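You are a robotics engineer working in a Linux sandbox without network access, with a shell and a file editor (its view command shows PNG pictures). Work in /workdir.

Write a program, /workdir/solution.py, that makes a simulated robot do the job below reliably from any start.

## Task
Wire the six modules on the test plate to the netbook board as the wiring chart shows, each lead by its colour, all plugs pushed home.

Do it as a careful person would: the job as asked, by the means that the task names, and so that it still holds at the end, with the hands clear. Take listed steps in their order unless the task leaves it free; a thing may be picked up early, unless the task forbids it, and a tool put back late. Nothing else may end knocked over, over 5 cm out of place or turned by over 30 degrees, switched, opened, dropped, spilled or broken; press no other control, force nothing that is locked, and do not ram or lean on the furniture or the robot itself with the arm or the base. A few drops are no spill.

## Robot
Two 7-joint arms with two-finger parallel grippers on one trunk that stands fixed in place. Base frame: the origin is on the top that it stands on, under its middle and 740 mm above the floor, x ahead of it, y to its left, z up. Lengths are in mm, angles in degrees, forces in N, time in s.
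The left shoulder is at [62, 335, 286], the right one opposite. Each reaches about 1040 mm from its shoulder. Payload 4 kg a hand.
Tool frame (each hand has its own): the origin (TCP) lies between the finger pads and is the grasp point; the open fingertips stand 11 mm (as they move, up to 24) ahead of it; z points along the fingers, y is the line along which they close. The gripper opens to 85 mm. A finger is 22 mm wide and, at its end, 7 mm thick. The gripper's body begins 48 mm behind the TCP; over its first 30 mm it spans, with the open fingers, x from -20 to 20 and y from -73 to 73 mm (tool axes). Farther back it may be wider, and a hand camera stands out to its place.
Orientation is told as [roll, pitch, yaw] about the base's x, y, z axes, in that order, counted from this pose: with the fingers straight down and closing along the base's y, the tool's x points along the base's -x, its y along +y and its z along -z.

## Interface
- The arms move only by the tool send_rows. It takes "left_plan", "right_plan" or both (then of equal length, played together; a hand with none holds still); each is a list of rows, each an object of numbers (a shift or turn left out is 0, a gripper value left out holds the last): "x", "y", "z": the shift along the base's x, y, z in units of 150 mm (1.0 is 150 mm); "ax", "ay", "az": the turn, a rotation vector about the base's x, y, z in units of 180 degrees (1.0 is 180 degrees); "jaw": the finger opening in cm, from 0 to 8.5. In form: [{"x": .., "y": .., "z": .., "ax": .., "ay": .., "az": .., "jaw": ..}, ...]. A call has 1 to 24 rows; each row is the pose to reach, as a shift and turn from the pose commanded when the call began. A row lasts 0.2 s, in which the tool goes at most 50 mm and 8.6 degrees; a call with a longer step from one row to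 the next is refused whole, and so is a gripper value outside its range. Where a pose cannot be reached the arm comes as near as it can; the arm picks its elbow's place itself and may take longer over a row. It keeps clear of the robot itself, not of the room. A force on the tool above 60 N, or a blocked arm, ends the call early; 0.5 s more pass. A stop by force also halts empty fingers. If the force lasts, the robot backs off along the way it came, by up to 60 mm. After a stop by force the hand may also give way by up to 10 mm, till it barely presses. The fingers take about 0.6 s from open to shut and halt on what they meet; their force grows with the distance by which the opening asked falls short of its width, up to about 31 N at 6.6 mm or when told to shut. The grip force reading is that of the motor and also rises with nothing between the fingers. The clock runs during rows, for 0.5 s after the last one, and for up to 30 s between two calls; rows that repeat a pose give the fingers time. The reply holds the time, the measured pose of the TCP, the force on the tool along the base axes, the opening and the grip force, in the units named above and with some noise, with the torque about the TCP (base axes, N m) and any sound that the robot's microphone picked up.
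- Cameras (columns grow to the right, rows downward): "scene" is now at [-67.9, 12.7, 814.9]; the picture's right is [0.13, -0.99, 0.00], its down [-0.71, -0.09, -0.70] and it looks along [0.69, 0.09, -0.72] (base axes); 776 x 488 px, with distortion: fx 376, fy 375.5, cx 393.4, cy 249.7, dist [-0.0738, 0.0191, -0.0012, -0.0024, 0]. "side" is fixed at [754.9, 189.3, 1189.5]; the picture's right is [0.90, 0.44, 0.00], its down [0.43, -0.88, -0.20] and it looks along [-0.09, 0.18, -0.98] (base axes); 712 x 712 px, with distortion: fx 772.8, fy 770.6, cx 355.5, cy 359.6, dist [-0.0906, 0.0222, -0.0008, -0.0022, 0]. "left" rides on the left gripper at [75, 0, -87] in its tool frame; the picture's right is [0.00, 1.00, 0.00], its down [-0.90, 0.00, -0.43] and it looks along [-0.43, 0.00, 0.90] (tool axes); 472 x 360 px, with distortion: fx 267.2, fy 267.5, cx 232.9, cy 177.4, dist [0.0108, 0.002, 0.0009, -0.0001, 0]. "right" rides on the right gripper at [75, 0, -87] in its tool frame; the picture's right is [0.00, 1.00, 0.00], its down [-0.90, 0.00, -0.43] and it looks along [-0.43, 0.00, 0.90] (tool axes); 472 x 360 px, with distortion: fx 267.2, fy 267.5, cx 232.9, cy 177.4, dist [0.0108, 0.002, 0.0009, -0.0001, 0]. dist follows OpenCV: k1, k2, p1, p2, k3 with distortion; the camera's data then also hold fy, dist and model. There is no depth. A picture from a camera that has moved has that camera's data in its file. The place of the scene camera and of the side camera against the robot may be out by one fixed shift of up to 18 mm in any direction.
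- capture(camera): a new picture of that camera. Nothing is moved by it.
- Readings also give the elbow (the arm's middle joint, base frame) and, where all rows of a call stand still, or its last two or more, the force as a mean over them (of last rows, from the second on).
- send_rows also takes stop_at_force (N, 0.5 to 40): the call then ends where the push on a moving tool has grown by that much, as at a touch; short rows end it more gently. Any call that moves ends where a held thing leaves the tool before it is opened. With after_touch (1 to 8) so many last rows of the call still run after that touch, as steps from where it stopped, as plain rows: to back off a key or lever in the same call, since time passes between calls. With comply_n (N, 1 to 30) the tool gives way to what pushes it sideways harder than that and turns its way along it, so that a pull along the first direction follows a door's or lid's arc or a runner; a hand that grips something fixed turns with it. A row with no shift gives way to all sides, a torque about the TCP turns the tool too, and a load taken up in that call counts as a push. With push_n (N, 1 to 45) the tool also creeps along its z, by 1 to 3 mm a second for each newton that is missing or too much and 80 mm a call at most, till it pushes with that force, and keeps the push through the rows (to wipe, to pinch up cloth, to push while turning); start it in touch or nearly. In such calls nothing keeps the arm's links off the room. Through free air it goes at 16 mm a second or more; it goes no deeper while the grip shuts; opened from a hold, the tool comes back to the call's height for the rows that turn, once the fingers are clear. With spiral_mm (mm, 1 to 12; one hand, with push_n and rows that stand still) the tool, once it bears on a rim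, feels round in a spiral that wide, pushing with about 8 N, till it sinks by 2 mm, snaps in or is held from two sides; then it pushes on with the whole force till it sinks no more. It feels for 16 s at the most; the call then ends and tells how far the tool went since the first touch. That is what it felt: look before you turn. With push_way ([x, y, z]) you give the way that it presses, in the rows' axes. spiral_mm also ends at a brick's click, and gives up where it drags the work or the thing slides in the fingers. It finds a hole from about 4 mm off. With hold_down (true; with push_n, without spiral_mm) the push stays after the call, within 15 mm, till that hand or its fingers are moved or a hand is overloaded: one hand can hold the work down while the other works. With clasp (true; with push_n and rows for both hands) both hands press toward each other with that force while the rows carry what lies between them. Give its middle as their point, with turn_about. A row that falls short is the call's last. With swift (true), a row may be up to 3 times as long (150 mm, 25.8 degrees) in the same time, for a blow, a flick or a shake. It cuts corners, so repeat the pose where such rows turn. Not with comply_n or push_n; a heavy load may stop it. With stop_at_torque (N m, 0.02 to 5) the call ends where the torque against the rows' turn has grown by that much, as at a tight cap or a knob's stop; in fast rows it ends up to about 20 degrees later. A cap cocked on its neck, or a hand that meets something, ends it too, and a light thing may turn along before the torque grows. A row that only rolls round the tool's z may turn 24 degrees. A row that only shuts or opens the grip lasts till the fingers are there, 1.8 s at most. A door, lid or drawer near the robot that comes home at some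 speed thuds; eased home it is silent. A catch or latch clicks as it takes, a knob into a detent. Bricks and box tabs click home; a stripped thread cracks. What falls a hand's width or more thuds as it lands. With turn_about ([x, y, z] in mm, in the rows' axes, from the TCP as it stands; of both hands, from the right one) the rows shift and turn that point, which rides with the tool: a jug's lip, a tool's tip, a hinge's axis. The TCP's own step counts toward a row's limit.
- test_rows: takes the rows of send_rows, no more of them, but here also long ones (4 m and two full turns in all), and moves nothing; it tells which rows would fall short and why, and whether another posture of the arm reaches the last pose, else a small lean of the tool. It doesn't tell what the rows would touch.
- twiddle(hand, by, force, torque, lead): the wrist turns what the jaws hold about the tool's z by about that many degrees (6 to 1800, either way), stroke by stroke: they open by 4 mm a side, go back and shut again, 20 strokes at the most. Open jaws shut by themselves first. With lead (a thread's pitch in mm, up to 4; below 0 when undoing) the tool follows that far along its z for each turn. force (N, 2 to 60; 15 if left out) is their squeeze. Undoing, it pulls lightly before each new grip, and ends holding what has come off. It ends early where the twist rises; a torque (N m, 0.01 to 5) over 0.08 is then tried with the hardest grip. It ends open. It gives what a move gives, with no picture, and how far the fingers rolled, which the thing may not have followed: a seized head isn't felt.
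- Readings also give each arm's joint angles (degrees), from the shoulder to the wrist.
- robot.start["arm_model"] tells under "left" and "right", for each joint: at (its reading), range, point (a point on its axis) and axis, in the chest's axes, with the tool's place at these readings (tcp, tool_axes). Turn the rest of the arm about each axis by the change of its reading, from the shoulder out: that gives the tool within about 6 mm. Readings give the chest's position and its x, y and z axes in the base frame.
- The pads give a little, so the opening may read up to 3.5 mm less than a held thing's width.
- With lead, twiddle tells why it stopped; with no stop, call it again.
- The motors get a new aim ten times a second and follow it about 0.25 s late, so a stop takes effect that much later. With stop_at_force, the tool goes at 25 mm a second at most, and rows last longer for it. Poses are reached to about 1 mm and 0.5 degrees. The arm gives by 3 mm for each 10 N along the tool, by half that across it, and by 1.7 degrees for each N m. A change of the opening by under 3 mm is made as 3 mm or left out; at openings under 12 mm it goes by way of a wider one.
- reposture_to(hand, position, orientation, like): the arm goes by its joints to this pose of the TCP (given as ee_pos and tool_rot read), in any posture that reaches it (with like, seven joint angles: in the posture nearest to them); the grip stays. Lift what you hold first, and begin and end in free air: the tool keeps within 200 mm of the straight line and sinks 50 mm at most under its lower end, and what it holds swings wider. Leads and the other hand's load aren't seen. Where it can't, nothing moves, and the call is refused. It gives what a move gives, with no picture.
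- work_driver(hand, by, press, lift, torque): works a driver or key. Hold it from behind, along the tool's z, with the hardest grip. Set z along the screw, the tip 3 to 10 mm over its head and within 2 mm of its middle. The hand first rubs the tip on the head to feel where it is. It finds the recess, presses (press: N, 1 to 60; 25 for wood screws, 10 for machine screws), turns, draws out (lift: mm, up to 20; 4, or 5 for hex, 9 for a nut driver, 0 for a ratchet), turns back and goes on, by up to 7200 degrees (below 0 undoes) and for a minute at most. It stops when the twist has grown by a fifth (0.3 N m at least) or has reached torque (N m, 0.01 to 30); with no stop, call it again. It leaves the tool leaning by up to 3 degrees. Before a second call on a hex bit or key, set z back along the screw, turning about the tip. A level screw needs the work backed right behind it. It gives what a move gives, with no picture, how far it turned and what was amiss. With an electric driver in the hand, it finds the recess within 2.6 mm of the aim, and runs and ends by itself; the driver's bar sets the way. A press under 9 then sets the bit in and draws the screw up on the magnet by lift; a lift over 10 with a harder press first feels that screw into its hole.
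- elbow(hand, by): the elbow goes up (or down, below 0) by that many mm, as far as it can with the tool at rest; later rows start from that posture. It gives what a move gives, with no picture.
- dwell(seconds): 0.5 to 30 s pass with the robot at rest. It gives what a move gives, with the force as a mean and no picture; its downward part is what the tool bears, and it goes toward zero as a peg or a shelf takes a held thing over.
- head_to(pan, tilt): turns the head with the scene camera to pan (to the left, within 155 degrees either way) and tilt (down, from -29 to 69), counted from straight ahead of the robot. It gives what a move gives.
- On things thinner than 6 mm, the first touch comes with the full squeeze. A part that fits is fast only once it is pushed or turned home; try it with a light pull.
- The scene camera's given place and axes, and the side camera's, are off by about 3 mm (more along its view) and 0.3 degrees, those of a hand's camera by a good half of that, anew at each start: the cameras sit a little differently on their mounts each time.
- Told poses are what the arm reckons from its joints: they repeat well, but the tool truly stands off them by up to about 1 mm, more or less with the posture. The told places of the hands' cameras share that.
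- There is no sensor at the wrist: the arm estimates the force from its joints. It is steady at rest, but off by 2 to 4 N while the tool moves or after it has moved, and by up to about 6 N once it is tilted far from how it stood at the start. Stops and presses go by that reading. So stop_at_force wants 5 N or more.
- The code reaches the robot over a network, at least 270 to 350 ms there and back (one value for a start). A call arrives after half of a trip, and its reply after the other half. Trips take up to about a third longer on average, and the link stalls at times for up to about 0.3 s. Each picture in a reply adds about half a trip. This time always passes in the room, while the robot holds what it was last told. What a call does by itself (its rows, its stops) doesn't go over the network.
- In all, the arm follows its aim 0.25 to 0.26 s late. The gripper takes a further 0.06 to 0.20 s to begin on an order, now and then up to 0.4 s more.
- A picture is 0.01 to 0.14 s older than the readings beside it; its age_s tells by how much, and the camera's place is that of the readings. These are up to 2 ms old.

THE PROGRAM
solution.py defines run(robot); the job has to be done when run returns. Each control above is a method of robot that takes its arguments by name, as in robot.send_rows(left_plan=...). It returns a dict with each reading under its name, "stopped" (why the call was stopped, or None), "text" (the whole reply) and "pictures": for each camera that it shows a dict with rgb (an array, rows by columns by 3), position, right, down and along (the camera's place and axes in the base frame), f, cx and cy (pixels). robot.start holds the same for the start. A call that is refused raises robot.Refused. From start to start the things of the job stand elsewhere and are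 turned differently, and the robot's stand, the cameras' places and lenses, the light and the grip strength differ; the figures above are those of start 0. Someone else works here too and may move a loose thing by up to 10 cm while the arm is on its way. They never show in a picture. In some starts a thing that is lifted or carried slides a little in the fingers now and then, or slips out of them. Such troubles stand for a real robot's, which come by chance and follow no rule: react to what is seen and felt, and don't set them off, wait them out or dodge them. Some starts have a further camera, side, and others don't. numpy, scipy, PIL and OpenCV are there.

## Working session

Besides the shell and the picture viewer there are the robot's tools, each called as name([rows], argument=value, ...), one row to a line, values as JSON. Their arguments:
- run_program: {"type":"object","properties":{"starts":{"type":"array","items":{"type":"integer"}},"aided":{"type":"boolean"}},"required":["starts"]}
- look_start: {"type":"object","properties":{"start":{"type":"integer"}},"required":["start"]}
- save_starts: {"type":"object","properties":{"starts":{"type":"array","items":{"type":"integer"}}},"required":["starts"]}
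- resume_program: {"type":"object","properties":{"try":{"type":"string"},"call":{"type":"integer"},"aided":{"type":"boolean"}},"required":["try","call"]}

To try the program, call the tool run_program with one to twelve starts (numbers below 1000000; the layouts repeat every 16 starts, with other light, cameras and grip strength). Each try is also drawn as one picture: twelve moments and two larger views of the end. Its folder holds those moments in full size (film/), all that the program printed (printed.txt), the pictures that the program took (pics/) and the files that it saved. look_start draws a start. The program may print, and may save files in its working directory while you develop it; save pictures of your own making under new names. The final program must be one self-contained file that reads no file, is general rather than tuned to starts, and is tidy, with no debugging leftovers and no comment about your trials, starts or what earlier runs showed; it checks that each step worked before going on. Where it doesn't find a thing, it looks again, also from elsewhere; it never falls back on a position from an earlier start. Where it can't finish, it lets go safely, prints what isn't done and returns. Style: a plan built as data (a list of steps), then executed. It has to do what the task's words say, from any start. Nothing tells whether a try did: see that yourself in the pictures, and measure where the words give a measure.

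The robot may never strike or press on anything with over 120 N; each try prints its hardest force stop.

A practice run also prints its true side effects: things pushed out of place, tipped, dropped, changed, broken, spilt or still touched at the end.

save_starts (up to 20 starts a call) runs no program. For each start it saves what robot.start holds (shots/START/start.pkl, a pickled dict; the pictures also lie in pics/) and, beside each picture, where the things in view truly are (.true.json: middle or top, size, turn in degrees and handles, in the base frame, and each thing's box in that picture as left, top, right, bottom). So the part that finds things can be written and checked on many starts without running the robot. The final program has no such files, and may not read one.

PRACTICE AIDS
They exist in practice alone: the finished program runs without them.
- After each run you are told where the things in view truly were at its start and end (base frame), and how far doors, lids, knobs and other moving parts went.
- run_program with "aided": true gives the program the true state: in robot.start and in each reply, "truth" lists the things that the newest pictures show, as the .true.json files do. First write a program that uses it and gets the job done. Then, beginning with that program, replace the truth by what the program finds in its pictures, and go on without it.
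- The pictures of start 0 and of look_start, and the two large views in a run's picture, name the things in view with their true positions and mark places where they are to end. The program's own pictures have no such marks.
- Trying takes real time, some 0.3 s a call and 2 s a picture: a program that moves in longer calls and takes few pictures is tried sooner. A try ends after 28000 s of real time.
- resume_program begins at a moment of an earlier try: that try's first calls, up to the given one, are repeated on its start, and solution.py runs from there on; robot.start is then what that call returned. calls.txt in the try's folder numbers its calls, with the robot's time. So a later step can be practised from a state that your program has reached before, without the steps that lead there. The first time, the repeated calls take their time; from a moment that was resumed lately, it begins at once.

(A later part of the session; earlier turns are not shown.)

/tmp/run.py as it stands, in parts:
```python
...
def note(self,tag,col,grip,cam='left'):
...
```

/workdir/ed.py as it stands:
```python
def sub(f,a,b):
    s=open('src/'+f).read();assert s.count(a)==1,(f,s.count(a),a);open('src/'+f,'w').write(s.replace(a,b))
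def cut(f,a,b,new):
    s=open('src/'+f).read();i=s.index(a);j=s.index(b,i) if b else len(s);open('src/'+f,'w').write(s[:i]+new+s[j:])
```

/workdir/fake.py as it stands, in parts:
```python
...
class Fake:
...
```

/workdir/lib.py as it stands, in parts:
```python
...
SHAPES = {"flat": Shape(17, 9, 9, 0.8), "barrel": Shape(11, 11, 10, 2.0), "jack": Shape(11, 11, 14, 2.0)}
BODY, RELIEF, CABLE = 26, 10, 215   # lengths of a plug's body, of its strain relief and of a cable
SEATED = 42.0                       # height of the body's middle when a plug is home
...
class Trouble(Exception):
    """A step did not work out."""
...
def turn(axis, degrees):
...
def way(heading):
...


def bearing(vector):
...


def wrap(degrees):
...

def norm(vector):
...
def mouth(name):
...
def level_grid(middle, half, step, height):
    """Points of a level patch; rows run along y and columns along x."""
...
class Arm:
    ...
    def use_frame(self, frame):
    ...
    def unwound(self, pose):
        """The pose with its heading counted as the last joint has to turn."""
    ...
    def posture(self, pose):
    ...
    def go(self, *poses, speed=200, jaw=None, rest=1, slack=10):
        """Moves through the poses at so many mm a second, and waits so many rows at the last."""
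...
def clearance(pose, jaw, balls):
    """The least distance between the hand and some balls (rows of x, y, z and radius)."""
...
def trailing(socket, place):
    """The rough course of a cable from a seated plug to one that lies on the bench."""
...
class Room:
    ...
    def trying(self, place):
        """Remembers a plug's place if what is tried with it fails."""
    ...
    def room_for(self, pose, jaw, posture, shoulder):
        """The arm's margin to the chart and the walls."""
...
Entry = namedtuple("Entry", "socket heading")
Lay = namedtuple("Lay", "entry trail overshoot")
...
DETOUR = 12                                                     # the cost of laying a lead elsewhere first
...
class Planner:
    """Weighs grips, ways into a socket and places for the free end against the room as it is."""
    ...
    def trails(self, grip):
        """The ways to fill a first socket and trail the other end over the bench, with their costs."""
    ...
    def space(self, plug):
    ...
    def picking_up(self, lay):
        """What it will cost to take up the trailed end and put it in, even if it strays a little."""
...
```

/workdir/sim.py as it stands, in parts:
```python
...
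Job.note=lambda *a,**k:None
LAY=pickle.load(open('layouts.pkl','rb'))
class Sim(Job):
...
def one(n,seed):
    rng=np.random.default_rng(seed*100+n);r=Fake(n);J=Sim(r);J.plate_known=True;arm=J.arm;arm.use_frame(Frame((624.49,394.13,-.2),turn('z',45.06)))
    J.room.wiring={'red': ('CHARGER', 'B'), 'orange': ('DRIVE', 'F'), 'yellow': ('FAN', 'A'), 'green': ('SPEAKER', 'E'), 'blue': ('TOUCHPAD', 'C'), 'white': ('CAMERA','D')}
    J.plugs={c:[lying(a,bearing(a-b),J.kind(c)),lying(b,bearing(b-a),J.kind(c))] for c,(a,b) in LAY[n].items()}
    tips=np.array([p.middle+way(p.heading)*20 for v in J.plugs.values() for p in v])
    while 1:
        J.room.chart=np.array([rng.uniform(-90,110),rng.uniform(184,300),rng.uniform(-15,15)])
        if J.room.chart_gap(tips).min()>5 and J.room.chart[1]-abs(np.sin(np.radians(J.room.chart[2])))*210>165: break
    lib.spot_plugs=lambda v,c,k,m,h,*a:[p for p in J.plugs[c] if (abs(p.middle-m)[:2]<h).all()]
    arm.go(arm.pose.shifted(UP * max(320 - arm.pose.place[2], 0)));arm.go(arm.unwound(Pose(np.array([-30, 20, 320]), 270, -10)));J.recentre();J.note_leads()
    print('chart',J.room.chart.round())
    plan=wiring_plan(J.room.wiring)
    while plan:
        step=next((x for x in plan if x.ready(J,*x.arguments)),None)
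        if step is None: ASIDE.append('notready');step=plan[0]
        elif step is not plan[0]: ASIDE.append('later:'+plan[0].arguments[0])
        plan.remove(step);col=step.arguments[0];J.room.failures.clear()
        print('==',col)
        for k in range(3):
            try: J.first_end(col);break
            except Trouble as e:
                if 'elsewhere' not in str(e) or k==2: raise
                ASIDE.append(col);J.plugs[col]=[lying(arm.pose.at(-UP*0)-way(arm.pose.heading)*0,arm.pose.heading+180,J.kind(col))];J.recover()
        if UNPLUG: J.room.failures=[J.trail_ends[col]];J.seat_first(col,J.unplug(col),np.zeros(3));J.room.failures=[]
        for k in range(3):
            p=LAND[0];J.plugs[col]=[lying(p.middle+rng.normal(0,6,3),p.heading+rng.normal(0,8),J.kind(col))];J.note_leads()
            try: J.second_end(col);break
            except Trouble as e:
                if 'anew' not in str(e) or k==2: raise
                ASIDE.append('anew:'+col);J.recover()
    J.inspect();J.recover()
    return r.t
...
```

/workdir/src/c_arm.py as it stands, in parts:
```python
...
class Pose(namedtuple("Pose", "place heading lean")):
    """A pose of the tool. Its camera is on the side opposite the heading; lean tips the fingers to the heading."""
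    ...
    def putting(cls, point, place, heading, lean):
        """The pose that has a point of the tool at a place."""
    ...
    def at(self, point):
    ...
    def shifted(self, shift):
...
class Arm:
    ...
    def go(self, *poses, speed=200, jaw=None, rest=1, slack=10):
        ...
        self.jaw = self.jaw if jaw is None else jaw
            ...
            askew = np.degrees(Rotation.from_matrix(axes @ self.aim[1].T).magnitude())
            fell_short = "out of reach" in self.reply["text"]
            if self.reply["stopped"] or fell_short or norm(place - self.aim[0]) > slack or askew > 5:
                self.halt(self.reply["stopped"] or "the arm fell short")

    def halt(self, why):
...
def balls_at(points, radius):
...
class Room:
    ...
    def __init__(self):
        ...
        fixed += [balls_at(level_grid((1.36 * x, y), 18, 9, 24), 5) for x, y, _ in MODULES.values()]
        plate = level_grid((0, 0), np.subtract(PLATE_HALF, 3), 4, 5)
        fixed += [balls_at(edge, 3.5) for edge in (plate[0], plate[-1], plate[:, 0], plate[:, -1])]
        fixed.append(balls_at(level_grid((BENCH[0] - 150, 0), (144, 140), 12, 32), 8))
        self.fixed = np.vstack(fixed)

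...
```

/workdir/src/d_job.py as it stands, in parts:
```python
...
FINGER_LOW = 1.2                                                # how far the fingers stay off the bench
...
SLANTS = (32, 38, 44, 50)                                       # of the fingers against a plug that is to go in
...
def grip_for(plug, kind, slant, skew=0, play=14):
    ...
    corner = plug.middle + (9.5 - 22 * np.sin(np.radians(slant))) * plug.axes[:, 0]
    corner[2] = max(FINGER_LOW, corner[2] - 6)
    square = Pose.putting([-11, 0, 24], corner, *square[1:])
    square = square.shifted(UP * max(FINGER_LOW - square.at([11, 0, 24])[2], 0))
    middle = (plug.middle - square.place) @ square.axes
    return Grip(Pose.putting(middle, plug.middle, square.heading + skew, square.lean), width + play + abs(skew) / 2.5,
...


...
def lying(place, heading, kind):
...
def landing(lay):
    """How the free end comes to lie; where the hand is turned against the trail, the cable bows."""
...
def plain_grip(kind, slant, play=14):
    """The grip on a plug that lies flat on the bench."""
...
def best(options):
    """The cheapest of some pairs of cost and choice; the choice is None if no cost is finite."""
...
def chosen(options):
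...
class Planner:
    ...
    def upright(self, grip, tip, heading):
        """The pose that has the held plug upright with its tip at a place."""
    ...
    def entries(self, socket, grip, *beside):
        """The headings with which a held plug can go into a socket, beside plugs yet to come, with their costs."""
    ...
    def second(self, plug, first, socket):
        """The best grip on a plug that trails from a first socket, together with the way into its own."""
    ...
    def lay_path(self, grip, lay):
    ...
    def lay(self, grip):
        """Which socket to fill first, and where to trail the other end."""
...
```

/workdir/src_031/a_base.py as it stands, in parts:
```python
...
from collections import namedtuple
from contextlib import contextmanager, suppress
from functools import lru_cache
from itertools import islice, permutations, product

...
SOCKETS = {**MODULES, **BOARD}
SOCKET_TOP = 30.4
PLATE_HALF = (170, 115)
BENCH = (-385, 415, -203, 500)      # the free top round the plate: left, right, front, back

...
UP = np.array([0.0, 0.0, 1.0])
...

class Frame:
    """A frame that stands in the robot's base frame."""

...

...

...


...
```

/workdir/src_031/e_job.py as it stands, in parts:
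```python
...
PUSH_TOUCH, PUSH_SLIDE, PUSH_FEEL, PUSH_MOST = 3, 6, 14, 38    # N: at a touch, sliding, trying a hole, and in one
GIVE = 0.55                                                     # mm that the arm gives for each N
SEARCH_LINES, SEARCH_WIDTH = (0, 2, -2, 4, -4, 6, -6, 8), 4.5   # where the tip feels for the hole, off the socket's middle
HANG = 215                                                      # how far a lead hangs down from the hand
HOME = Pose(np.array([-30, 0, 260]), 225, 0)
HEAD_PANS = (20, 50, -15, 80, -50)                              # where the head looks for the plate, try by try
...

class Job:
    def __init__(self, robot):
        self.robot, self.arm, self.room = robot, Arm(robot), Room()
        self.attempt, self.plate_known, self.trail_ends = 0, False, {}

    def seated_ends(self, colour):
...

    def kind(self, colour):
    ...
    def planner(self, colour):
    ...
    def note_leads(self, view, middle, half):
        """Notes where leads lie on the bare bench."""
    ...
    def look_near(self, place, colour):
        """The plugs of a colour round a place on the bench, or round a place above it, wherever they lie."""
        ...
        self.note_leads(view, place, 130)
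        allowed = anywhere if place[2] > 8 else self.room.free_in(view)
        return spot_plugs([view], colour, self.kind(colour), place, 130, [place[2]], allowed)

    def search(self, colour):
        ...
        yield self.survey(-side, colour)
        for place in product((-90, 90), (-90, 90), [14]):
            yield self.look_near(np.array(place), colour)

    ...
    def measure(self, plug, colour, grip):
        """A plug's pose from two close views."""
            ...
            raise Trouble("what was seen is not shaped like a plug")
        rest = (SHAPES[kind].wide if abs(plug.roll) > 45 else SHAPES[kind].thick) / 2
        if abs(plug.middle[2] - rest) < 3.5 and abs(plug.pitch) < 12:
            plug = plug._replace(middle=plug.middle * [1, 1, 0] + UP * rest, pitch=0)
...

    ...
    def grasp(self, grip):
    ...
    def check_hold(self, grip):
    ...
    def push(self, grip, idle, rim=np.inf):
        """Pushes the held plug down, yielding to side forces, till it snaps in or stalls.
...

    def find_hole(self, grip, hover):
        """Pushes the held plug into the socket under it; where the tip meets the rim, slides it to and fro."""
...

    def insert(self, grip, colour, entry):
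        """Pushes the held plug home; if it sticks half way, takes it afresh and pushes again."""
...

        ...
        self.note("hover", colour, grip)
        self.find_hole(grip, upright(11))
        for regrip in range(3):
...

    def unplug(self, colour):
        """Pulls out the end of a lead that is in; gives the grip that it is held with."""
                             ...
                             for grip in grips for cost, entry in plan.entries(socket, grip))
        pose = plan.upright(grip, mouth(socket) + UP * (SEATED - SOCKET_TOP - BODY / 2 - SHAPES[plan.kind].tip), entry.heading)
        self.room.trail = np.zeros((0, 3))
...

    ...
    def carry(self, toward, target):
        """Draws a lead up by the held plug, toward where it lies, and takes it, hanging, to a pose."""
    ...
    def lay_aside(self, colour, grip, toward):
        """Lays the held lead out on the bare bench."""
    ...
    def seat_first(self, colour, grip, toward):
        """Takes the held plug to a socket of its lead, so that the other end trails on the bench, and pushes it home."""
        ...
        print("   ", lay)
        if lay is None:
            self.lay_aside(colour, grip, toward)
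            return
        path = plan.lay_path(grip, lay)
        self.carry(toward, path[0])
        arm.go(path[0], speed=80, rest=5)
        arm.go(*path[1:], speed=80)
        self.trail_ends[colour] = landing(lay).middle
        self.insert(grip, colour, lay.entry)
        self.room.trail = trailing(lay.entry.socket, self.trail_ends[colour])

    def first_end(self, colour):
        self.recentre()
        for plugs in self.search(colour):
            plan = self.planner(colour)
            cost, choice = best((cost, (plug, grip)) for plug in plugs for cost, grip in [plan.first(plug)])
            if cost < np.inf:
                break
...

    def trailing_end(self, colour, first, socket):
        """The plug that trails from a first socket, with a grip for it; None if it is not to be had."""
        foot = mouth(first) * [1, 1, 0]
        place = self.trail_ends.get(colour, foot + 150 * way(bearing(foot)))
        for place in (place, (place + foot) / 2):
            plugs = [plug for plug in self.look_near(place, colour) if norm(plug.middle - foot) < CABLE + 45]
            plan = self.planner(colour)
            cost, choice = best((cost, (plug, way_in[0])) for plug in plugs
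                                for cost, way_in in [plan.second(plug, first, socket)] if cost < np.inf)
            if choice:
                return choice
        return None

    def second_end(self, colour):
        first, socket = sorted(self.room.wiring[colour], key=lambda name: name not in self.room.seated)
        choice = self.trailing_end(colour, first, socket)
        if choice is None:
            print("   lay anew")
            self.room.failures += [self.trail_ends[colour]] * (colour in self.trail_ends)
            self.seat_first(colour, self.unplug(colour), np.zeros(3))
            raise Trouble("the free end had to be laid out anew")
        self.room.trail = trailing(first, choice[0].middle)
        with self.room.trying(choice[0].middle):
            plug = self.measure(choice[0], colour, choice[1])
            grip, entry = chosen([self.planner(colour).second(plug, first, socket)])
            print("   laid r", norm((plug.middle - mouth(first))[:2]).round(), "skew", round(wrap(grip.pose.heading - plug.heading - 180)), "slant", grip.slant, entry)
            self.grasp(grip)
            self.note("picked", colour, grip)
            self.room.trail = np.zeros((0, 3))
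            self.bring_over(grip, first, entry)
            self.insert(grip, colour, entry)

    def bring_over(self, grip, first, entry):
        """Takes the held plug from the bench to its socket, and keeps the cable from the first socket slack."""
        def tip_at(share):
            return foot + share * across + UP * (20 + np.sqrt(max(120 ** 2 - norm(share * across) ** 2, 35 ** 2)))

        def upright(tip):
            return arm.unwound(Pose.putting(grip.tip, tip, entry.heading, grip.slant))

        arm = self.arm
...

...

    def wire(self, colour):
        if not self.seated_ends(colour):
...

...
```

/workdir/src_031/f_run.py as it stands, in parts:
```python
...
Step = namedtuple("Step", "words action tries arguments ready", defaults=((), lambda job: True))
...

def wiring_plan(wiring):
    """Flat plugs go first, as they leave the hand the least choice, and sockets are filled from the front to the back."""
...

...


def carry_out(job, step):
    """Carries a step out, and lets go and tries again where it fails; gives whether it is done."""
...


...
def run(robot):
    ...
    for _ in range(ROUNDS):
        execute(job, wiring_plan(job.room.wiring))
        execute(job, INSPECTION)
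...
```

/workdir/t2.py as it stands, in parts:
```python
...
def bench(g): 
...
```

View /workdir/v/a.png

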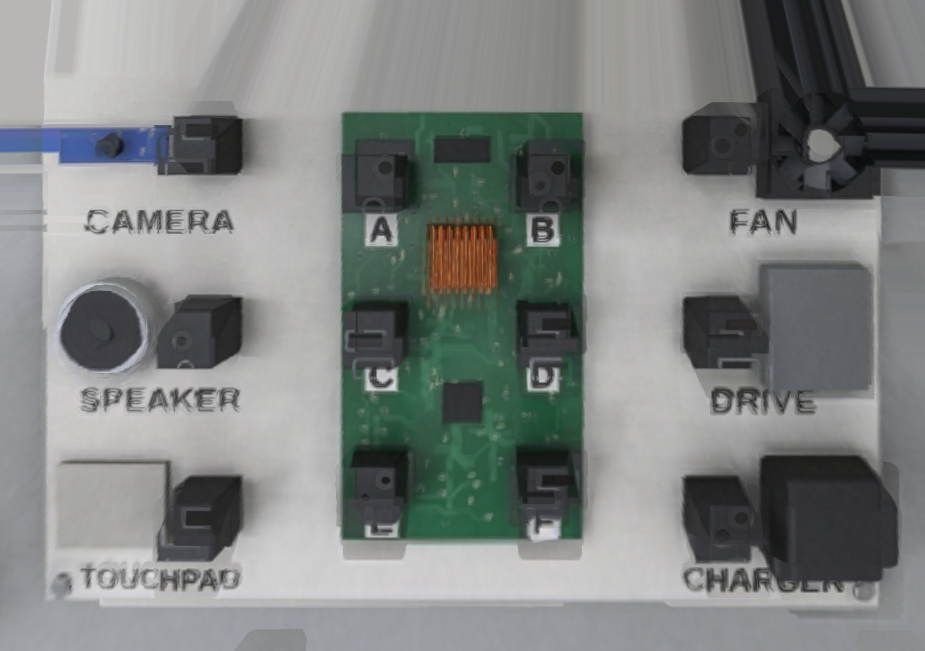

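```bash
cd /workdir; python3 - <<'EOF'
from ed import *
sub('a_base.py','''PLATE_HALF = (170, 115)
''','''PLATE_HALF, PLATE_TOP = (170, 115), 9
BOARD_HALF, BOARD_TOP = (49, 86), 14
''')
sub('a_base.py','''class Frame:''','''def ground(place):
    """The height of what a thing lies on: the board, the plate or the bench."""
    levels = (BOARD_HALF, BOARD_TOP), (PLATE_HALF, PLATE_TOP)
    return next((top for half, top in levels if (abs(place[:2]) < half).all()), 0)


class Frame:''')
sub('c_arm.py','''        plate = level_grid((0, 0), np.subtract(PLATE_HALF, 3), 4, 5)
        fixed += [balls_at(edge, 3.5) for edge in (plate[0], plate[-1], plate[:, 0], plate[:, -1])]
''','''        fixed.append(balls_at(level_grid((0, 28), 10, 10, 18), 4))
        for half, top in ((PLATE_HALF, PLATE_TOP), (BOARD_HALF, BOARD_TOP)):
            slab = level_grid((0, 0), np.subtract(half, 3), 4, top - 4)
            fixed += [balls_at(edge, 3.5) for edge in (slab[0], slab[-1], slab[:, 0], slab[:, -1])]
''')
sub('c_arm.py','''            fell_short = "out of reach" in self.reply["text"]
''','''            if "leant on" in self.reply["text"]:
                self.halt("the arm leant on something")
            fell_short = "out of reach" in self.reply["text"]
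''')
sub('d_job.py','''    corner[2] = max(FINGER_LOW, corner[2] - 6)
    square = Pose.putting([-11, 0, 24], corner, *square[1:])
    square = square.shifted(UP * max(FINGER_LOW - square.at([11, 0, 24])[2], 0))
''','''    square = Pose.putting([-11, 0, 24], corner - UP * 6, *square[1:])
    corners = square.at(np.array([[-11, 0, 24], [11, 0, 24]]))
    square = square.shifted(UP * max(0, *(ground(corner) + FINGER_LOW - corner[2] for corner in corners)))
''')
EOF
grep -n "lying(np.zeros" src/*.py; grep -n "plain_grip" src/*.py
```

```text
src/d_job.py:56:    return grip_for(lying(np.zeros(3), 0, kind), kind, slant, play=play)
src/d_job.py:54:def plain_grip(kind, slant, play=14):
src/e_job.py:267:        grips = [plain_grip(plan.kind, slant, play=10) for slant in SLANTS]
src/e_job.py:399:        return bool(self.seated_ends(colour)) or self.planner(colour).lay(plain_grip(self.kind(colour), SLANTS[0]))[0] < DETOUR
```

```bash
cd /workdir; python3 - <<'EOF'
from ed import *
sub('d_job.py','lying(np.zeros(3), 0, kind)','lying(np.array([2 * PLATE_HALF[0], 0, 0]), 0, kind)')
sub('e_job.py','''SEARCH_LINES, SEARCH_WIDTH = (0, 2, -2, 4, -4, 6, -6, 8), 4.5   # where the tip feels for the hole, off the socket's middle
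''','''SEARCH_LINES, SEARCH_WIDTH = (0, 2, -2, 4, -4, 6, -6, 8), 4.5   # where the tip feels for the hole, off the socket's middle
PIVOT = 1.4                                                     # degrees that a plug has turned in the fingers, per mm at its tip
''')
sub('e_job.py','''        self.attempt, self.plate_known, self.trail_ends = 0, False, {}
''','''        self.attempt, self.plate_known = 0, False
        self.free_ends, self.laid_anew = {}, set()      # where half-wired leads should end; those that were trailed twice
''')
sub('e_job.py','''        rest = (SHAPES[kind].wide if abs(plug.roll) > 45 else SHAPES[kind].thick) / 2
''','''        rest = ground(plug.middle) + (SHAPES[kind].wide if abs(plug.roll) > 45 else SHAPES[kind].thick) / 2
''')
sub('e_job.py','''        for place in product((-90, 90), (-90, 90), [14]):''','''        for place in product((-90, 90), (-90, 90), [BOARD_TOP]):''')
sub('e_job.py','''anywhere if place[2] > 8 else''','''anywhere if place[2] > PLATE_TOP else''')
cut('e_job.py','    def find_hole(','    def insert(','''    def find_hole(self, grip, colour, entry):
        """Pushes the held plug into the socket under it; where the tip meets the rim, slides it to and fro.

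        A tip that is off its place has mostly turned in the fingers, so the hand leans to make up for that."""
        def has_room(lean):
            return any(other == entry for _, other in plan.entries(entry.socket, grip._replace(slant=lean)))

        arm, plan, idle = self.arm, self.planner(colour), self.arm.force
        rim, entered = self.push(grip, idle)
        for index, along in enumerate(SEARCH_LINES):
            if entered:
                return
            lean = next(filter(has_room, grip.slant + PIVOT * along * np.array([1, 0.5])), grip.slant)
            height = arm.pose.at(grip.tip)[2] + GIVE * ((arm.force - idle)[2] - PUSH_SLIDE)
            tip = mouth(entry.socket) * [1, 1, 0] + along * way(entry.heading) + UP * height
            line = arm.unwound(Pose.putting(grip.tip, tip, entry.heading, lean))
            side = SEARCH_WIDTH * way(entry.heading + 90) * (-1) ** index
            arm.go(line, speed=30, slack=40)
            arm.go(line.shifted(side), line.shifted(-side), line, speed=6, slack=40)
            depth, entered = self.push(grip, idle, rim)
            rim = min(rim, depth)
        if not entered:
            raise Trouble("the plug does not find the hole")

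''')
sub('e_job.py','self.find_hole(grip, upright(11))','self.find_hole(grip, colour, entry)')
cut('e_job.py','    def unplug(','        pose = plan.upright(grip, mouth(socket) + UP * (SEATED','''    def unplug(self, colour, cable_heading):
        """Pulls out the end of a lead that is in, best from the side opposite its cable; gives the grip on it."""
        arm, plan, (socket,) = self.arm, self.planner(colour), self.seated_ends(colour)
        grips = [plain_grip(plan.kind, slant, play=10) for slant in SLANTS]
        grip, entry = chosen((cost + (grip.slant - SLANTS[0]) / 10 + (wrap(entry.heading - cable_heading) / 40) ** 2, (grip, entry))
                             for grip in grips for cost, entry in plan.entries(socket, grip))
''')
cut('e_job.py','''        if lay is None:
            self.lay_aside''','    def first_end(','''        if lay is None:
            self.lay_aside(colour, grip, toward)
            return
        path = plan.lay_path(grip, lay)
        try:
            self.carry(toward, path[0])
        except Trouble:
            self.check_hold(grip)
            self.lay_aside(colour, grip, toward * (arm.pose.place[2] < 150))
            return
        arm.go(path[0], speed=80, rest=5)
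        arm.go(*path[1:], speed=80)
        self.free_ends[colour] = landing(lay).middle
        self.insert(grip, colour, lay.entry)
        self.room.trail = trailing(lay.entry.socket, self.free_ends[colour])

''')
cut('e_job.py','    def trailing_end(','    def bring_over(','''    def trailing_end(self, colour, first, socket):
        """The plug that trails from a first socket, with a grip for it; None if it is not to be had."""
        place = self.free_ends.setdefault(colour, aloft(mouth(socket)))
        for place in (place, aloft((2 * place + mouth(first)) / 3)):
            plugs = [plug for plug in self.look_near(place, colour) if 45 < norm((plug.middle - mouth(first))[:2]) < CABLE + 45]
            plan = self.planner(colour)
            cost, choice = best((cost, (plug, way_in[0])) for plug in plugs
                                for cost, way_in in [plan.second(plug, first, socket)] if cost < np.inf)
            if choice:
                return choice
        return None

    def lay_anew(self, colour, first):
        """Takes the first end out and trails the lead again; if the cable may be round a finger, lays it aside instead."""
        place = self.free_ends.pop(colour)
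        self.room.failures.append(place)
        cable_heading = bearing(place - mouth(first))
        grip = self.unplug(colour, cable_heading)
        self.laid_anew ^= {colour}
        if colour in self.laid_anew and abs(wrap(self.arm.pose.heading - cable_heading)) < 70:
            self.seat_first(colour, grip, np.zeros(3))
        else:
            self.lay_aside(colour, grip, np.zeros(3))

    def second_end(self, colour):
        first, socket = sorted(self.room.wiring[colour], key=lambda name: name not in self.room.seated)
        choice = self.trailing_end(colour, first, socket)
        if choice is None:
            print("   lay anew")
            self.lay_anew(colour, first)
            raise Trouble("the free end had to be laid out anew")
        self.room.trail = trailing(first, choice[0].middle)
        with self.room.trying(choice[0].middle):
            plug = self.measure(choice[0], colour, choice[1])
            grip, entry = chosen([self.planner(colour).second(plug, first, socket)])
            print("   laid r", norm((plug.middle - mouth(first))[:2]).round(), "skew", round(wrap(grip.pose.heading - plug.heading - 180)), "slant", grip.slant, entry)
            self.grasp(grip)
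        self.note("picked", colour, grip)
        self.room.trail = np.zeros((0, 3))
        try:
            self.bring_over(grip, first, entry)
            self.insert(grip, colour, entry)
            del self.free_ends[colour]
        except Trouble:
            self.free_ends[colour] = aloft(self.arm.pose.place)
            raise

''')
sub('e_job.py','''class Job:''','''def aloft(place):
    """A place at the height where a plug lies that has fallen on the plate."""
    return np.append(place[:2], BOARD_TOP)


class Job:''')
sub('e_job.py','''        for place in product((-90, 90), (-90, 90), [BOARD_TOP]):
            yield self.look_near(np.array(place), colour)''','''        for place in product((-90, 90), (-90, 90)):
            yield self.look_near(aloft(place), colour)''')
EOF
sed -i 's/J.room.failures=\[J.trail_ends\[col\]\];J.seat_first(col,J.unplug(col),np.zeros(3));J.room.failures=\[\]/J.lay_anew(col,J.seated_ends(col)[0]);J.room.failures=[];J.seated_ends(col) or print("ASIDE AFTER UNPLUG")/' sim.py
cat > charts.py <<'EOF'
CHARTS={4:(90,238,-2.5),7:(38,245,9.5),8:(-79,237,11),9:(73,238,2),10:(-70,196,-1),11:(65,199,-4),12:(104,244,14),13:(18,247,13.3),14:(-103,206,-2),0:(74.5,256,4),2:(10,262,-7.5),3:(-86,255,-8),5:(-22,207,-5.5),6:(-71,231,8),15:(-33,243,4.5)}
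EOF
grep -h -A1 "measure the" runs/0*_start1/log.txt 2>/dev/null | tail -2; grep -h "^\[" runs/0*_start1/*.txt | head -2
python3 - <<'EOF'
s=open('/workdir/sim.py').read()
s=s.replace("    lib.spot_plugs=","    if seed==0 and n in CHARTS: J.room.chart=np.array(CHARTS[n])+rng.normal(0,[2,2,.3])\n    lib.spot_plugs=").replace("LAY=pickle","from charts import *\nLAY=pickle")
open('/workdir/sim.py','w').write(s)
EOF
./build.sh /dev/null
cat > ord.py <<'EOF'
from sim import *
for n in map(int,sys.argv[1:]):
    if n not in CHARTS: continue
    r=Fake(n);J=Sim(r);arm=J.arm;arm.use_frame(Frame((624.49,394.13,-.2),turn('z',45.06)))
    J.room.wiring=W={'red': ('CHARGER', 'B'), 'orange': ('DRIVE', 'F'), 'yellow': ('FAN', 'A'), 'green': ('SPEAKER', 'E'), 'blue': ('TOUCHPAD', 'C'), 'white': ('CAMERA','D')}
    J.plugs={c:[lying(a,bearing(a-b),J.kind(c)),lying(b,bearing(b-a),J.kind(c))] for c,(a,b) in LAY[n].items()};J.room.chart=np.array(CHARTS[n],float);J.note_leads();ly=dict(J.room.lying)
    @lru_cache
    def cost(c,done):
        J.room.seated={s for d in done for s in W[d]};J.room.lying={k:v for k,v in ly.items() if k not in done}
        x,l=J.planner(c).lay(plain_grip(J.kind(c),32));return x,(f"{l.entry.socket[:3]}{l.entry.heading}>{l.trail}" if l else '-')
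    t=time.time()
    for p in permutations(('orange','blue','white')):
        R=[cost(c,frozenset(p[:i])) for i,c in enumerate(p)]
        print(n,''.join(c[0] for c in p),f"{sum(x for x,_ in R):5.1f}",' '.join(f"{s}:{x:.1f}" for x,s in R))
    F=('orange','blue','white');p=('green','red','yellow');R=[cost(c,frozenset(F+p[:i])) for i,c in enumerate(p)];print(n,'gry',' '.join(f"{s}:{x:.1f}" for x,s in R),round(time.time()-t),flush=True)
EOF
(OMP_NUM_THREADS=1 python3 ord.py 0 2 3 4 5 6 7 8 > /tmp/o1.txt 2>&1 &); OMP_NUM_THREADS=1 python3 ord.py 9 10 11 12 13 14 15 > /tmp/o2.txt 2>&1; sleep 20; cat /tmp/o1.txt /tmp/o2.txt
```

```text
['stopped', 'text', 'clock', 'left_ee_pos', 'left_tool_rot', 'left_wrist_force', 'left_moment', 'left_finger_gap', 'left_grasp_force', 'left_joint angles', 'left_elbow', 'right_ee_pos', 'right_tool_rot', 'right_wrist_force', 'right_moment', 'right_finger_gap', 'right_grasp_force', 'right_joint angles', 'right_elbow', "left joints allow a turn about the tool's z of", 'chest position', 'chest axes', 'head pan, tilt', 'truth', 'pictures', 'arm_model']
[ 9.06924832 -0.58030264 41.76626422]
0 obw  10.4 DRI270>235:4.3 C90>75:2.2 D270>230:3.9
0 owb  18.5 DRI270>235:4.3 D270>230:2.4 C270>300:11.8
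0 bow  10.6 C90>75:1.0 DRI270>235:5.8 D270>230:3.9
0 bwo   9.9 C90>75:1.0 D270>305:2.5 DRI270>235:6.4
0 wob  20.2 D270>230:2.0 DRI270>235:6.4 C270>300:11.8
0 wbo  16.7 D270>230:2.0 C270>305:8.4 DRI270>235:6.4
0 gry E210>215:2.5 CHA30>35:1.5 FAN300>0:0.7 36
2 obw  10.1 DRI270>235:4.5 C90>70:2.2 D270>230:3.4
2 owb  18.2 DRI270>235:4.5 CAM90>120:1.6 C270>300:12.1
2 bow  10.4 C90>70:1.1 DRI270>235:6.0 D270>230:3.4
2 bwo  10.1 C90>70:1.1 D270>305:2.5 DRI270>235:6.5
2 wob  20.2 CAM90>120:1.6 DRI270>235:6.5 C270>300:12.1
2 wbo  16.7 CAM90>120:1.6 C270>305:8.6 DRI270>235:6.5
2 gry E210>215:2.5 CHA30>35:1.5 FAN300>0:0.7 36
3 obw  10.3 DRI270>235:4.7 C90>65:2.2 D270>230:3.5
3 owb  19.4 DRI270>235:4.7 D270>230:2.5 C270>300:12.3
3 bow  10.6 C90>65:1.1 DRI270>235:6.1 D270>230:3.5
3 bwo  10.2 C90>65:1.1 D270>305:2.5 DRI270>230:6.6
3 wob  20.9 D270>230:2.0 DRI270>230:6.6 C270>300:12.3
3 wbo  17.4 D270>230:2.0 C270>305:8.8 DRI270>230:6.6
3 gry E210>215:2.5 CHA30>35:1.5 FAN300>0:0.7 35
4 obw  10.9 DRI270>235:4.6 C90>65:2.2 D270>230:4.0
4 owb  19.3 DRI270>235:4.6 D270>230:2.5 C270>300:12.2
4 bow  11.2 C90>65:1.1 DRI270>235:6.0 D270>230:4.0
4 bwo  10.2 C90>65:1.1 D270>305:2.5 DRI270>235:6.6
4 wob  20.8 D270>230:2.0 DRI270>235:6.6 C270>300:12.2
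4 wbo  17.3 D270>230:2.0 C270>305:8.7 DRI270>235:6.6
4 gry E210>215:2.5 CHA30>35:1.5 FAN300>0:0.7 37
5 obw  12.4 DRI270>235:4.6 C90>50:2.9 D270>230:4.9
5 owb  19.3 DRI270>235:4.6 D270>230:2.5 C270>300:12.2
5 bow  12.7 C90>50:1.7 DRI270>235:6.0 D270>230:4.9
5 bwo  10.9 C90>50:1.7 D270>305:2.5 DRI270>235:6.6
5 wob  20.7 D270>230:2.0 DRI270>235:6.6 C270>300:12.2
5 wbo  17.2 D270>230:2.0 C270>305:8.7 DRI270>235:6.6
5 gry E210>215:2.7 CHA30>35:1.5 FAN300>0:0.7 32
6 obw  11.7 DRI270>230:5.0 C90>65:2.2 D270>235:4.4
6 owb  19.7 DRI270>230:5.0 D270>230:2.5 C270>300:12.2
6 bow  12.0 C90>65:1.1 DRI270>230:6.5 D270>235:4.4
6 bwo  10.7 C90>65:1.1 D270>305:2.5 DRI270>230:7.1
6 wob  21.4 D270>305:2.1 DRI270>230:7.1 C270>300:12.2
6 wbo  17.9 D270>305:2.1 C270>305:8.7 DRI270>230:7.1
6 gry SPE225>210:2.6 CHA30>35:1.6 FAN300>0:0.7 37
7 obw  11.0 DRI270>235:4.7 C90>65:2.2 D270>230:4.1
7 owb  19.5 DRI270>235:4.7 D270>230:2.5 C270>300:12.3
7 bow  11.3 C90>65:1.1 DRI270>235:6.1 D270>230:4.1
7 bwo  10.2 C90>65:1.1 D270>305:2.5 DRI270>230:6.6
7 wob  20.9 D270>230:2.0 DRI270>230:6.6 C270>300:12.3
7 wbo  17.4 D270>230:2.0 C270>305:8.8 DRI270>230:6.6
7 gry SPE195>215:3.1 CHA30>35:1.6 FAN300>0:0.7 34
9 obw  10.7 DRI270>235:4.5 C90>70:2.2 D270>230:4.0
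9 owb  19.1 DRI270>235:4.5 D270>230:2.5 C270>300:12.1
9 bow  11.0 C90>70:1.1 DRI270>235:6.0 D270>230:4.0
9 bwo  10.1 C90>70:1.1 D270>305:2.5 DRI270>235:6.5
9 wob  20.6 D270>230:2.0 DRI270>235:6.5 C270>300:12.1
9 wbo  17.1 D270>230:2.0 C270>305:8.6 DRI270>235:6.5
9 gry SPE195>215:3.2 CHA30>35:1.5 FAN300>0:0.7 39
10 obw  19.6 DRI270>235:4.5 C270>230:3.2 D270>310:12.0
10 owb  19.1 DRI270>235:4.5 D270>230:2.5 C270>300:12.1
10 bow  19.8 C270>310:1.9 DRI270>235:6.0 D270>310:12.0
10 bwo  15.0 C270>310:1.9 D270>230:6.6 DRI270>235:6.5
10 wob  20.6 D270>230:2.0 DRI270>235:6.5 C270>300:12.1
10 wbo  17.1 D270>230:2.0 C270>305:8.6 DRI270>235:6.5
10 gry SPE225>210:2.5 CHA30>35:1.5 FAN300>0:0.7 31
11 obw  13.7 DRI270>235:4.5 C90>50:2.9 D270>230:6.2
11 owb  19.0 DRI270>235:4.5 D270>230:2.5 C270>300:12.0
11 bow  14.0 C90>50:1.8 DRI270>235:5.9 D270>230:6.2
11 bwo  10.8 C90>50:1.8 D270>305:2.5 DRI270>235:6.5
11 wob  20.5 D270>230:2.0 DRI270>235:6.5 C270>300:12.0
11 wbo  17.0 D270>230:2.0 C270>305:8.6 DRI270>235:6.5
11 gry E210>215:2.5 CHA30>35:1.5 FAN300>0:0.7 31
12 obw  18.7 DRI270>235:4.5 C90>65:2.2 D270>310:12.0
12 owb  19.0 DRI270>235:4.5 D270>230:2.5 C270>300:12.1
12 bow  19.0 C90>65:1.1 DRI270>235:5.9 D270>310:12.0
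12 bwo  14.2 C90>65:1.1 D270>230:6.6 DRI270>235:6.5
12 wob  20.5 D270>230:2.0 DRI270>235:6.5 C270>300:12.1
12 wbo  17.0 D270>230:2.0 C270>305:8.6 DRI270>235:6.5
12 gry E210>215:2.5 CHA30>35:1.5 FAN300>0:0.7 39
13 obw  10.7 DRI270>235:4.5 C90>70:2.2 D270>230:4.0
13 owb  19.0 DRI270>235:4.5 D270>230:2.5 C270>300:12.1
13 bow  11.0 C90>70:1.1 DRI270>235:5.9 D270>230:4.0
13 bwo  10.1 C90>70:1.1 D270>305:2.5 DRI270>235:6.5
13 wob  20.5 D270>230:2.0 DRI270>235:6.5 C270>300:12.1
13 wbo  17.0 D270>230:2.0 C270>305:8.6 DRI270>235:6.5
13 gry E210>215:2.5 CHA30>35:1.5 FAN300>0:0.7 33
14 obw  14.3 DRI270>235:4.6 C90>50:2.9 D270>235:6.8
14 owb  18.8 DRI270>235:4.6 D270>230:2.4 C270>300:11.8
14 bow  14.6 C90>50:1.8 DRI270>235:6.0 D270>235:6.8
14 bwo  10.9 C90>50:1.8 D270>305:2.5 DRI270>235:6.6
14 wob  20.5 D270>230:2.0 DRI270>235:6.6 C270>300:11.8
14 wbo  17.0 D270>230:2.0 C270>305:8.4 DRI270>235:6.6
14 gry SPE225>205:2.7 CHA30>35:1.5 FAN300>0:0.7 32
15 obw  11.0 DRI270>235:4.7 C90>65:2.2 D270>230:4.1
15 owb  19.5 DRI270>235:4.7 D270>230:2.5 C270>300:12.3
15 bow  11.3 C90>65:1.1 DRI270>235:6.1 D270>230:4.1
15 bwo  10.2 C90>65:1.1 D270>305:2.5 DRI270>230:6.6
15 wob  20.9 D270>230:2.0 DRI270>230:6.6 C270>300:12.3
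15 wbo  17.4 D270>230:2.0 C270>305:8.8 DRI270>230:6.6
15 gry E210>215:2.5 CHA30>35:1.5 FAN300>0:0.7 34
```

```bash
cd /workdir; cat > w8.py <<'EOF'
from sim import *
def mk(n):
    r=Fake(n);J=Sim(r);arm=J.arm;arm.use_frame(Frame((624.49,394.13,-.2),turn('z',45.06)))
    J.room.wiring=W={'red': ('CHARGER', 'B'), 'orange': ('DRIVE', 'F'), 'yellow': ('FAN', 'A'), 'green': ('SPEAKER', 'E'), 'blue': ('TOUCHPAD', 'C'), 'white': ('CAMERA','D')}
    J.plugs={c:[lying(a,bearing(a-b),J.kind(c)),lying(b,bearing(b-a),J.kind(c))] for c,(a,b) in LAY[n].items()};J.room.chart=np.array(CHARTS[n],float);J.note_leads();return J
if __name__=='__main__':
  for n,done,c in ((12,[],'orange'),(12,['blue','white'],'orange'),(12,['blue'],'white'),(10,['blue'],'white'),(4,['orange','blue'],'white')):
    J=mk(n);W=J.room.wiring
    J.room.seated={s for d in done for s in W[d]};[J.room.lying.pop(d) for d in done]
    P=J.planner(c);g=plain_grip('flat',32);print('==',n,done,c)
    for s in W[c]: print('  entries',s,{sl:[(e.heading,round(float(x),1)) for x,e in P.entries(s,plain_grip('flat',sl))] for sl in SLANTS})
    R=sorted([(x+P.picking_up(l),x,l) for x,l in P.trails(g) if x<9],key=lambda t:t[0])[:4]
    for t,x,l in R:
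        pl=landing(l);s,=set(W[c])-{l.entry.socket};x2,ch=P.second(pl,l.entry.socket,s)
        print('  ',l.entry,l.trail,round(t,1),'lay',round(x,1),'second',round(x2,1),ch and (ch[0].slant,round(wrap(ch[0].pose.heading-pl.heading-180)),ch[0].jaw,ch[1].heading),pl.middle.round())
EOF
OMP_NUM_THREADS=1 python3 w8.py
```

```text
== 12 [] orange
  entries DRIVE {32: [(270, 0.8)], 38: [(270, 0.7)], 44: [(270, 0.7)], 50: [(270, 0.9)]}
  entries F {32: [(270, 0.0)], 38: [(270, 0.0)], 44: [(270, 0.0)], 50: [(270, 0.0)]}
   Entry(socket='DRIVE', heading=270) 235 4.5 lay 1.8 second 2.4 (50, 10, 35.0, 270) [  18. -167.    4.]
   Entry(socket='DRIVE', heading=270) 230 4.7 lay 1.3 second 3.4 (44, 20, 39.0, 270) [   8. -160.    4.]
   Entry(socket='DRIVE', heading=270) 240 5.7 lay 3.8 second 1.9 (44, 10, 35.0, 270) [  28. -173.    4.]
   Entry(socket='DRIVE', heading=270) 300 6.2 lay 5.5 second 0.7 (38, 0, 31.0, 270) [ 172. -173.    4.]
== 12 ['blue', 'white'] orange
  entries DRIVE {32: [(270, 0.8)], 38: [(270, 0.7)], 44: [(270, 0.7)], 50: [(270, 0.9)]}
  entries F {32: [(270, 1.3)], 38: [(270, 1.6)], 44: [(270, 1.9)], 50: [(270, 2.1)]}
   Entry(socket='DRIVE', heading=270) 235 6.5 lay 1.8 second 4.5 (44, 10, 35.0, 270) [  18. -167.    4.]
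   Entry(socket='DRIVE', heading=270) 230 6.6 lay 1.3 second 5.3 (44, 20, 39.0, 270) [   8. -160.    4.]
   Entry(socket='DRIVE', heading=270) 240 7.5 lay 3.8 second 3.5 (38, 10, 35.0, 270) [  28. -173.    4.]
   Entry(socket='DRIVE', heading=270) 300 7.8 lay 5.5 second 2.3 (38, 0, 31.0, 270) [ 172. -173.    4.]
== 12 ['blue'] white
  entries CAMERA {32: [(90, 2.9), (270, 0.8)], 38: [], 44: [], 50: []}
  entries D {32: [(270, 0.0)], 38: [(270, 0.0)], 44: [(270, 0.0)], 50: [(270, 0.0)]}
   Entry(socket='D', heading=270) 230 6.6 lay 0.5 second 5.6 (32, 10, 35.0, 270) [ -60. -160.    4.]
   Entry(socket='D', heading=270) 310 6.8 lay 0.5 second 5.5 (32, 20, 39.0, 270) [ 124. -160.    4.]
   Entry(socket='D', heading=270) 305 6.9 lay 0.9 second 5.9 (32, 20, 39.0, 270) [ 114. -167.    4.]
   Entry(socket='D', heading=270) 240 7.3 lay 3.0 second 3.9 (32, 0, 31.0, 270) [ -40. -173.    4.]
== 10 ['blue'] white
  entries CAMERA {32: [(90, 2.9), (270, 0.8)], 38: [], 44: [], 50: []}
  entries D {32: [(270, 0.0)], 38: [(270, 0.0)], 44: [(270, 0.0)], 50: [(270, 0.0)]}
   Entry(socket='D', heading=270) 230 6.6 lay 0.5 second 5.6 (32, 10, 35.0, 270) [ -60. -160.    4.]
   Entry(socket='D', heading=270) 310 6.8 lay 0.5 second 5.5 (32, 20, 39.0, 270) [ 124. -160.    4.]
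   Entry(socket='D', heading=270) 305 6.9 lay 0.9 second 5.9 (32, 20, 39.0, 270) [ 114. -167.    4.]
   Entry(socket='D', heading=270) 235 7.3 lay 0.9 second 6.0 (32, 10, 35.0, 270) [ -50. -167.    4.]
== 4 ['orange', 'blue'] white
  entries CAMERA {32: [(90, 2.9), (270, 0.8)], 38: [(270, 0.7)], 44: [(270, 0.7)], 50: []}
  entries D {32: [(270, 0.0)], 38: [(270, 0.0)], 44: [(270, 0.0)], 50: [(270, 0.0)]}
   Entry(socket='D', heading=270) 230 4.0 lay 0.5 second 3.4 (44, 0, 31.0, 270) [ -60. -160.    4.]
   Entry(socket='D', heading=270) 235 4.2 lay 0.9 second 3.1 (44, 0, 31.0, 270) [ -50. -167.    4.]
   Entry(socket='CAMERA', heading=90) 120 4.6 lay 3.2 second 1.0 (44, -10, 35.0, 270) [-172.  245.    4.]
   Entry(socket='CAMERA', heading=90) 125 4.7 lay 3.3 second 0.8 (38, -10, 35.0, 270) [-182.  239.    4.]
```

```bash
cd /workdir; cat > w9.py <<'EOF'
from w8 import *
J=mk(4);P=J.planner('orange');g=plain_grip('flat',32)
for x,l in P.trails(g):
    if x<np.inf: print(l,round(x,1),round(P.picking_up(l),1))
for tr in (305,310):
  for ov in (30,0):
    l=Lay(Entry('DRIVE',270),tr,ov);print(tr,ov,P.space(landing(l)),[(round(J.arm.posture(p).margin),round(J.room.room_for(p,17,J.arm.posture(p),J.arm.shoulder)),round(clearance(p,17,P.hard))) for p in P.lay_path(g,l)])
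EOF
OMP_NUM_THREADS=1 python3 w9.py
```

```text
Lay(entry=Entry(socket='DRIVE', heading=270), trail=230, overshoot=30) 1.3 3.4
Lay(entry=Entry(socket='DRIVE', heading=270), trail=235, overshoot=30) 1.8 2.8
Lay(entry=Entry(socket='DRIVE', heading=270), trail=240, overshoot=30) 3.8 1.9
Lay(entry=Entry(socket='DRIVE', heading=270), trail=245, overshoot=30) 5.7 1.8
Lay(entry=Entry(socket='DRIVE', heading=270), trail=295, overshoot=30) 6.8 0.7
Lay(entry=Entry(socket='DRIVE', heading=270), trail=300, overshoot=30) 5.6 0.7
305 30 19.73133153229452 [(0, 91, 50), (14, 92, 50), (46, 93, 50), (90, 92, 50), (173, 89, 42)]
305 0 19.73133153229452 [(-25, 91, 50), (-11, 91, 50), (21, 93, 50), (65, 93, 50), (150, 90, 35)]
310 30 29.37855317429458 [(-5, 90, 50), (9, 91, 50), (42, 92, 50), (87, 92, 50), (175, 89, 43)]
310 0 29.37855317429458 [(-32, 90, 50), (-18, 90, 50), (15, 92, 50), (60, 93, 50), (150, 90, 35)]
```

```bash
cd /workdir; python3 - <<'EOF'
from ed import *
sub('a_base.py','from contextlib import contextmanager, suppress\n','from contextlib import contextmanager, suppress\nfrom copy import copy\n')
cut('e_job.py','    def has_room(','    def wire(','''    def effort(self, colour, after=()):
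        """What it will cost to wire a lead once some others are wired; at most as much as a detour."""
        if self.seated_ends(colour):
            return 0
        room = copy(self.room)
        room.seated = room.seated.union(*(room.wiring[other] for other in after))
        room.lying = {other: balls for other, balls in room.lying.items() if other not in after}
        return min(Planner(self.arm, room, colour).lay(plain_grip(self.kind(colour), SLANTS[0]))[0], DETOUR)

    def has_room(self, colour):
        return self.effort(colour) < DETOUR

''')
cut('f_run.py','def wiring_plan(','def carry_out(','''def wiring_plan(job):
    """Flat plugs leave the hand the least choice, so they go first, in the easiest order; then the rest, front to back."""
    def strain(order):
        return sum(effort(colour, frozenset(order[:index])) ** 2 for index, colour in enumerate(order))

    effort = lru_cache(job.effort)
    colours = sorted(job.room.wiring, key=lambda colour: [SOCKETS[name].y for name in reversed(job.room.wiring[colour])])
    flat = min(permutations(colour for colour in colours if job.kind(colour) == "flat"), key=strain)
    return [Step(f"wire the {colour} lead", Job.wire, 8, (colour,), Job.has_room)
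            for colour in [*flat, *(colour for colour in colours if colour not in flat)]]


''')
sub('f_run.py','wiring_plan(job.room.wiring)','wiring_plan(job)')
EOF
sed -i 's/wiring_plan(J.room.wiring)/wiring_plan(J);ASIDE.append("".join(x.arguments[0][0] for x in plan))/' sim.py; ./build.sh /dev/null
export OMP_NUM_THREADS=1; nohup python3 sim.py 0 10 14 12 11 5 6 7 8 > /tmp/s0a.txt 2>&1 &
nohup python3 sim.py 0 15 13 0 1 2 3 4 9 > /tmp/s0b.txt 2>&1 &
sleep 570; cat /tmp/s0a.txt /tmp/s0b.txt
```

```text
Traceback (most recent call last):
  File "/workdir/sim.py", line 2, in <module>
    from fake import *
  File "/workdir/fake.py", line 2, in <module>
    from lib import *
  File "/workdir/lib.py", line 1365
    """What it will cost to wire a lead once some others are wired; at most as much as a detour."""
    ^^^^^^^^^^^^^^^^^^^^^^^^^^^^^^^^^^^^^^^^^^^^^^^^^^^^^^^^^^^^^^^^^^^^^^^^^^^^^^^^^^^^^^^^^^^^^^^
IndentationError: expected an indented block after function definition on line 1364
Traceback (most recent call last):
  File "/workdir/sim.py", line 2, in <module>
    from fake import *
  File "/workdir/fake.py", line 2, in <module>
    from lib import *
  File "/workdir/lib.py", line 1365
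    """What it will cost to wire a lead once some others are wired; at most as much as a detour."""
    ^^^^^^^^^^^^^^^^^^^^^^^^^^^^^^^^^^^^^^^^^^^^^^^^^^^^^^^^^^^^^^^^^^^^^^^^^^^^^^^^^^^^^^^^^^^^^^^
IndentationError: expected an indented block after function definition on line 1364
```

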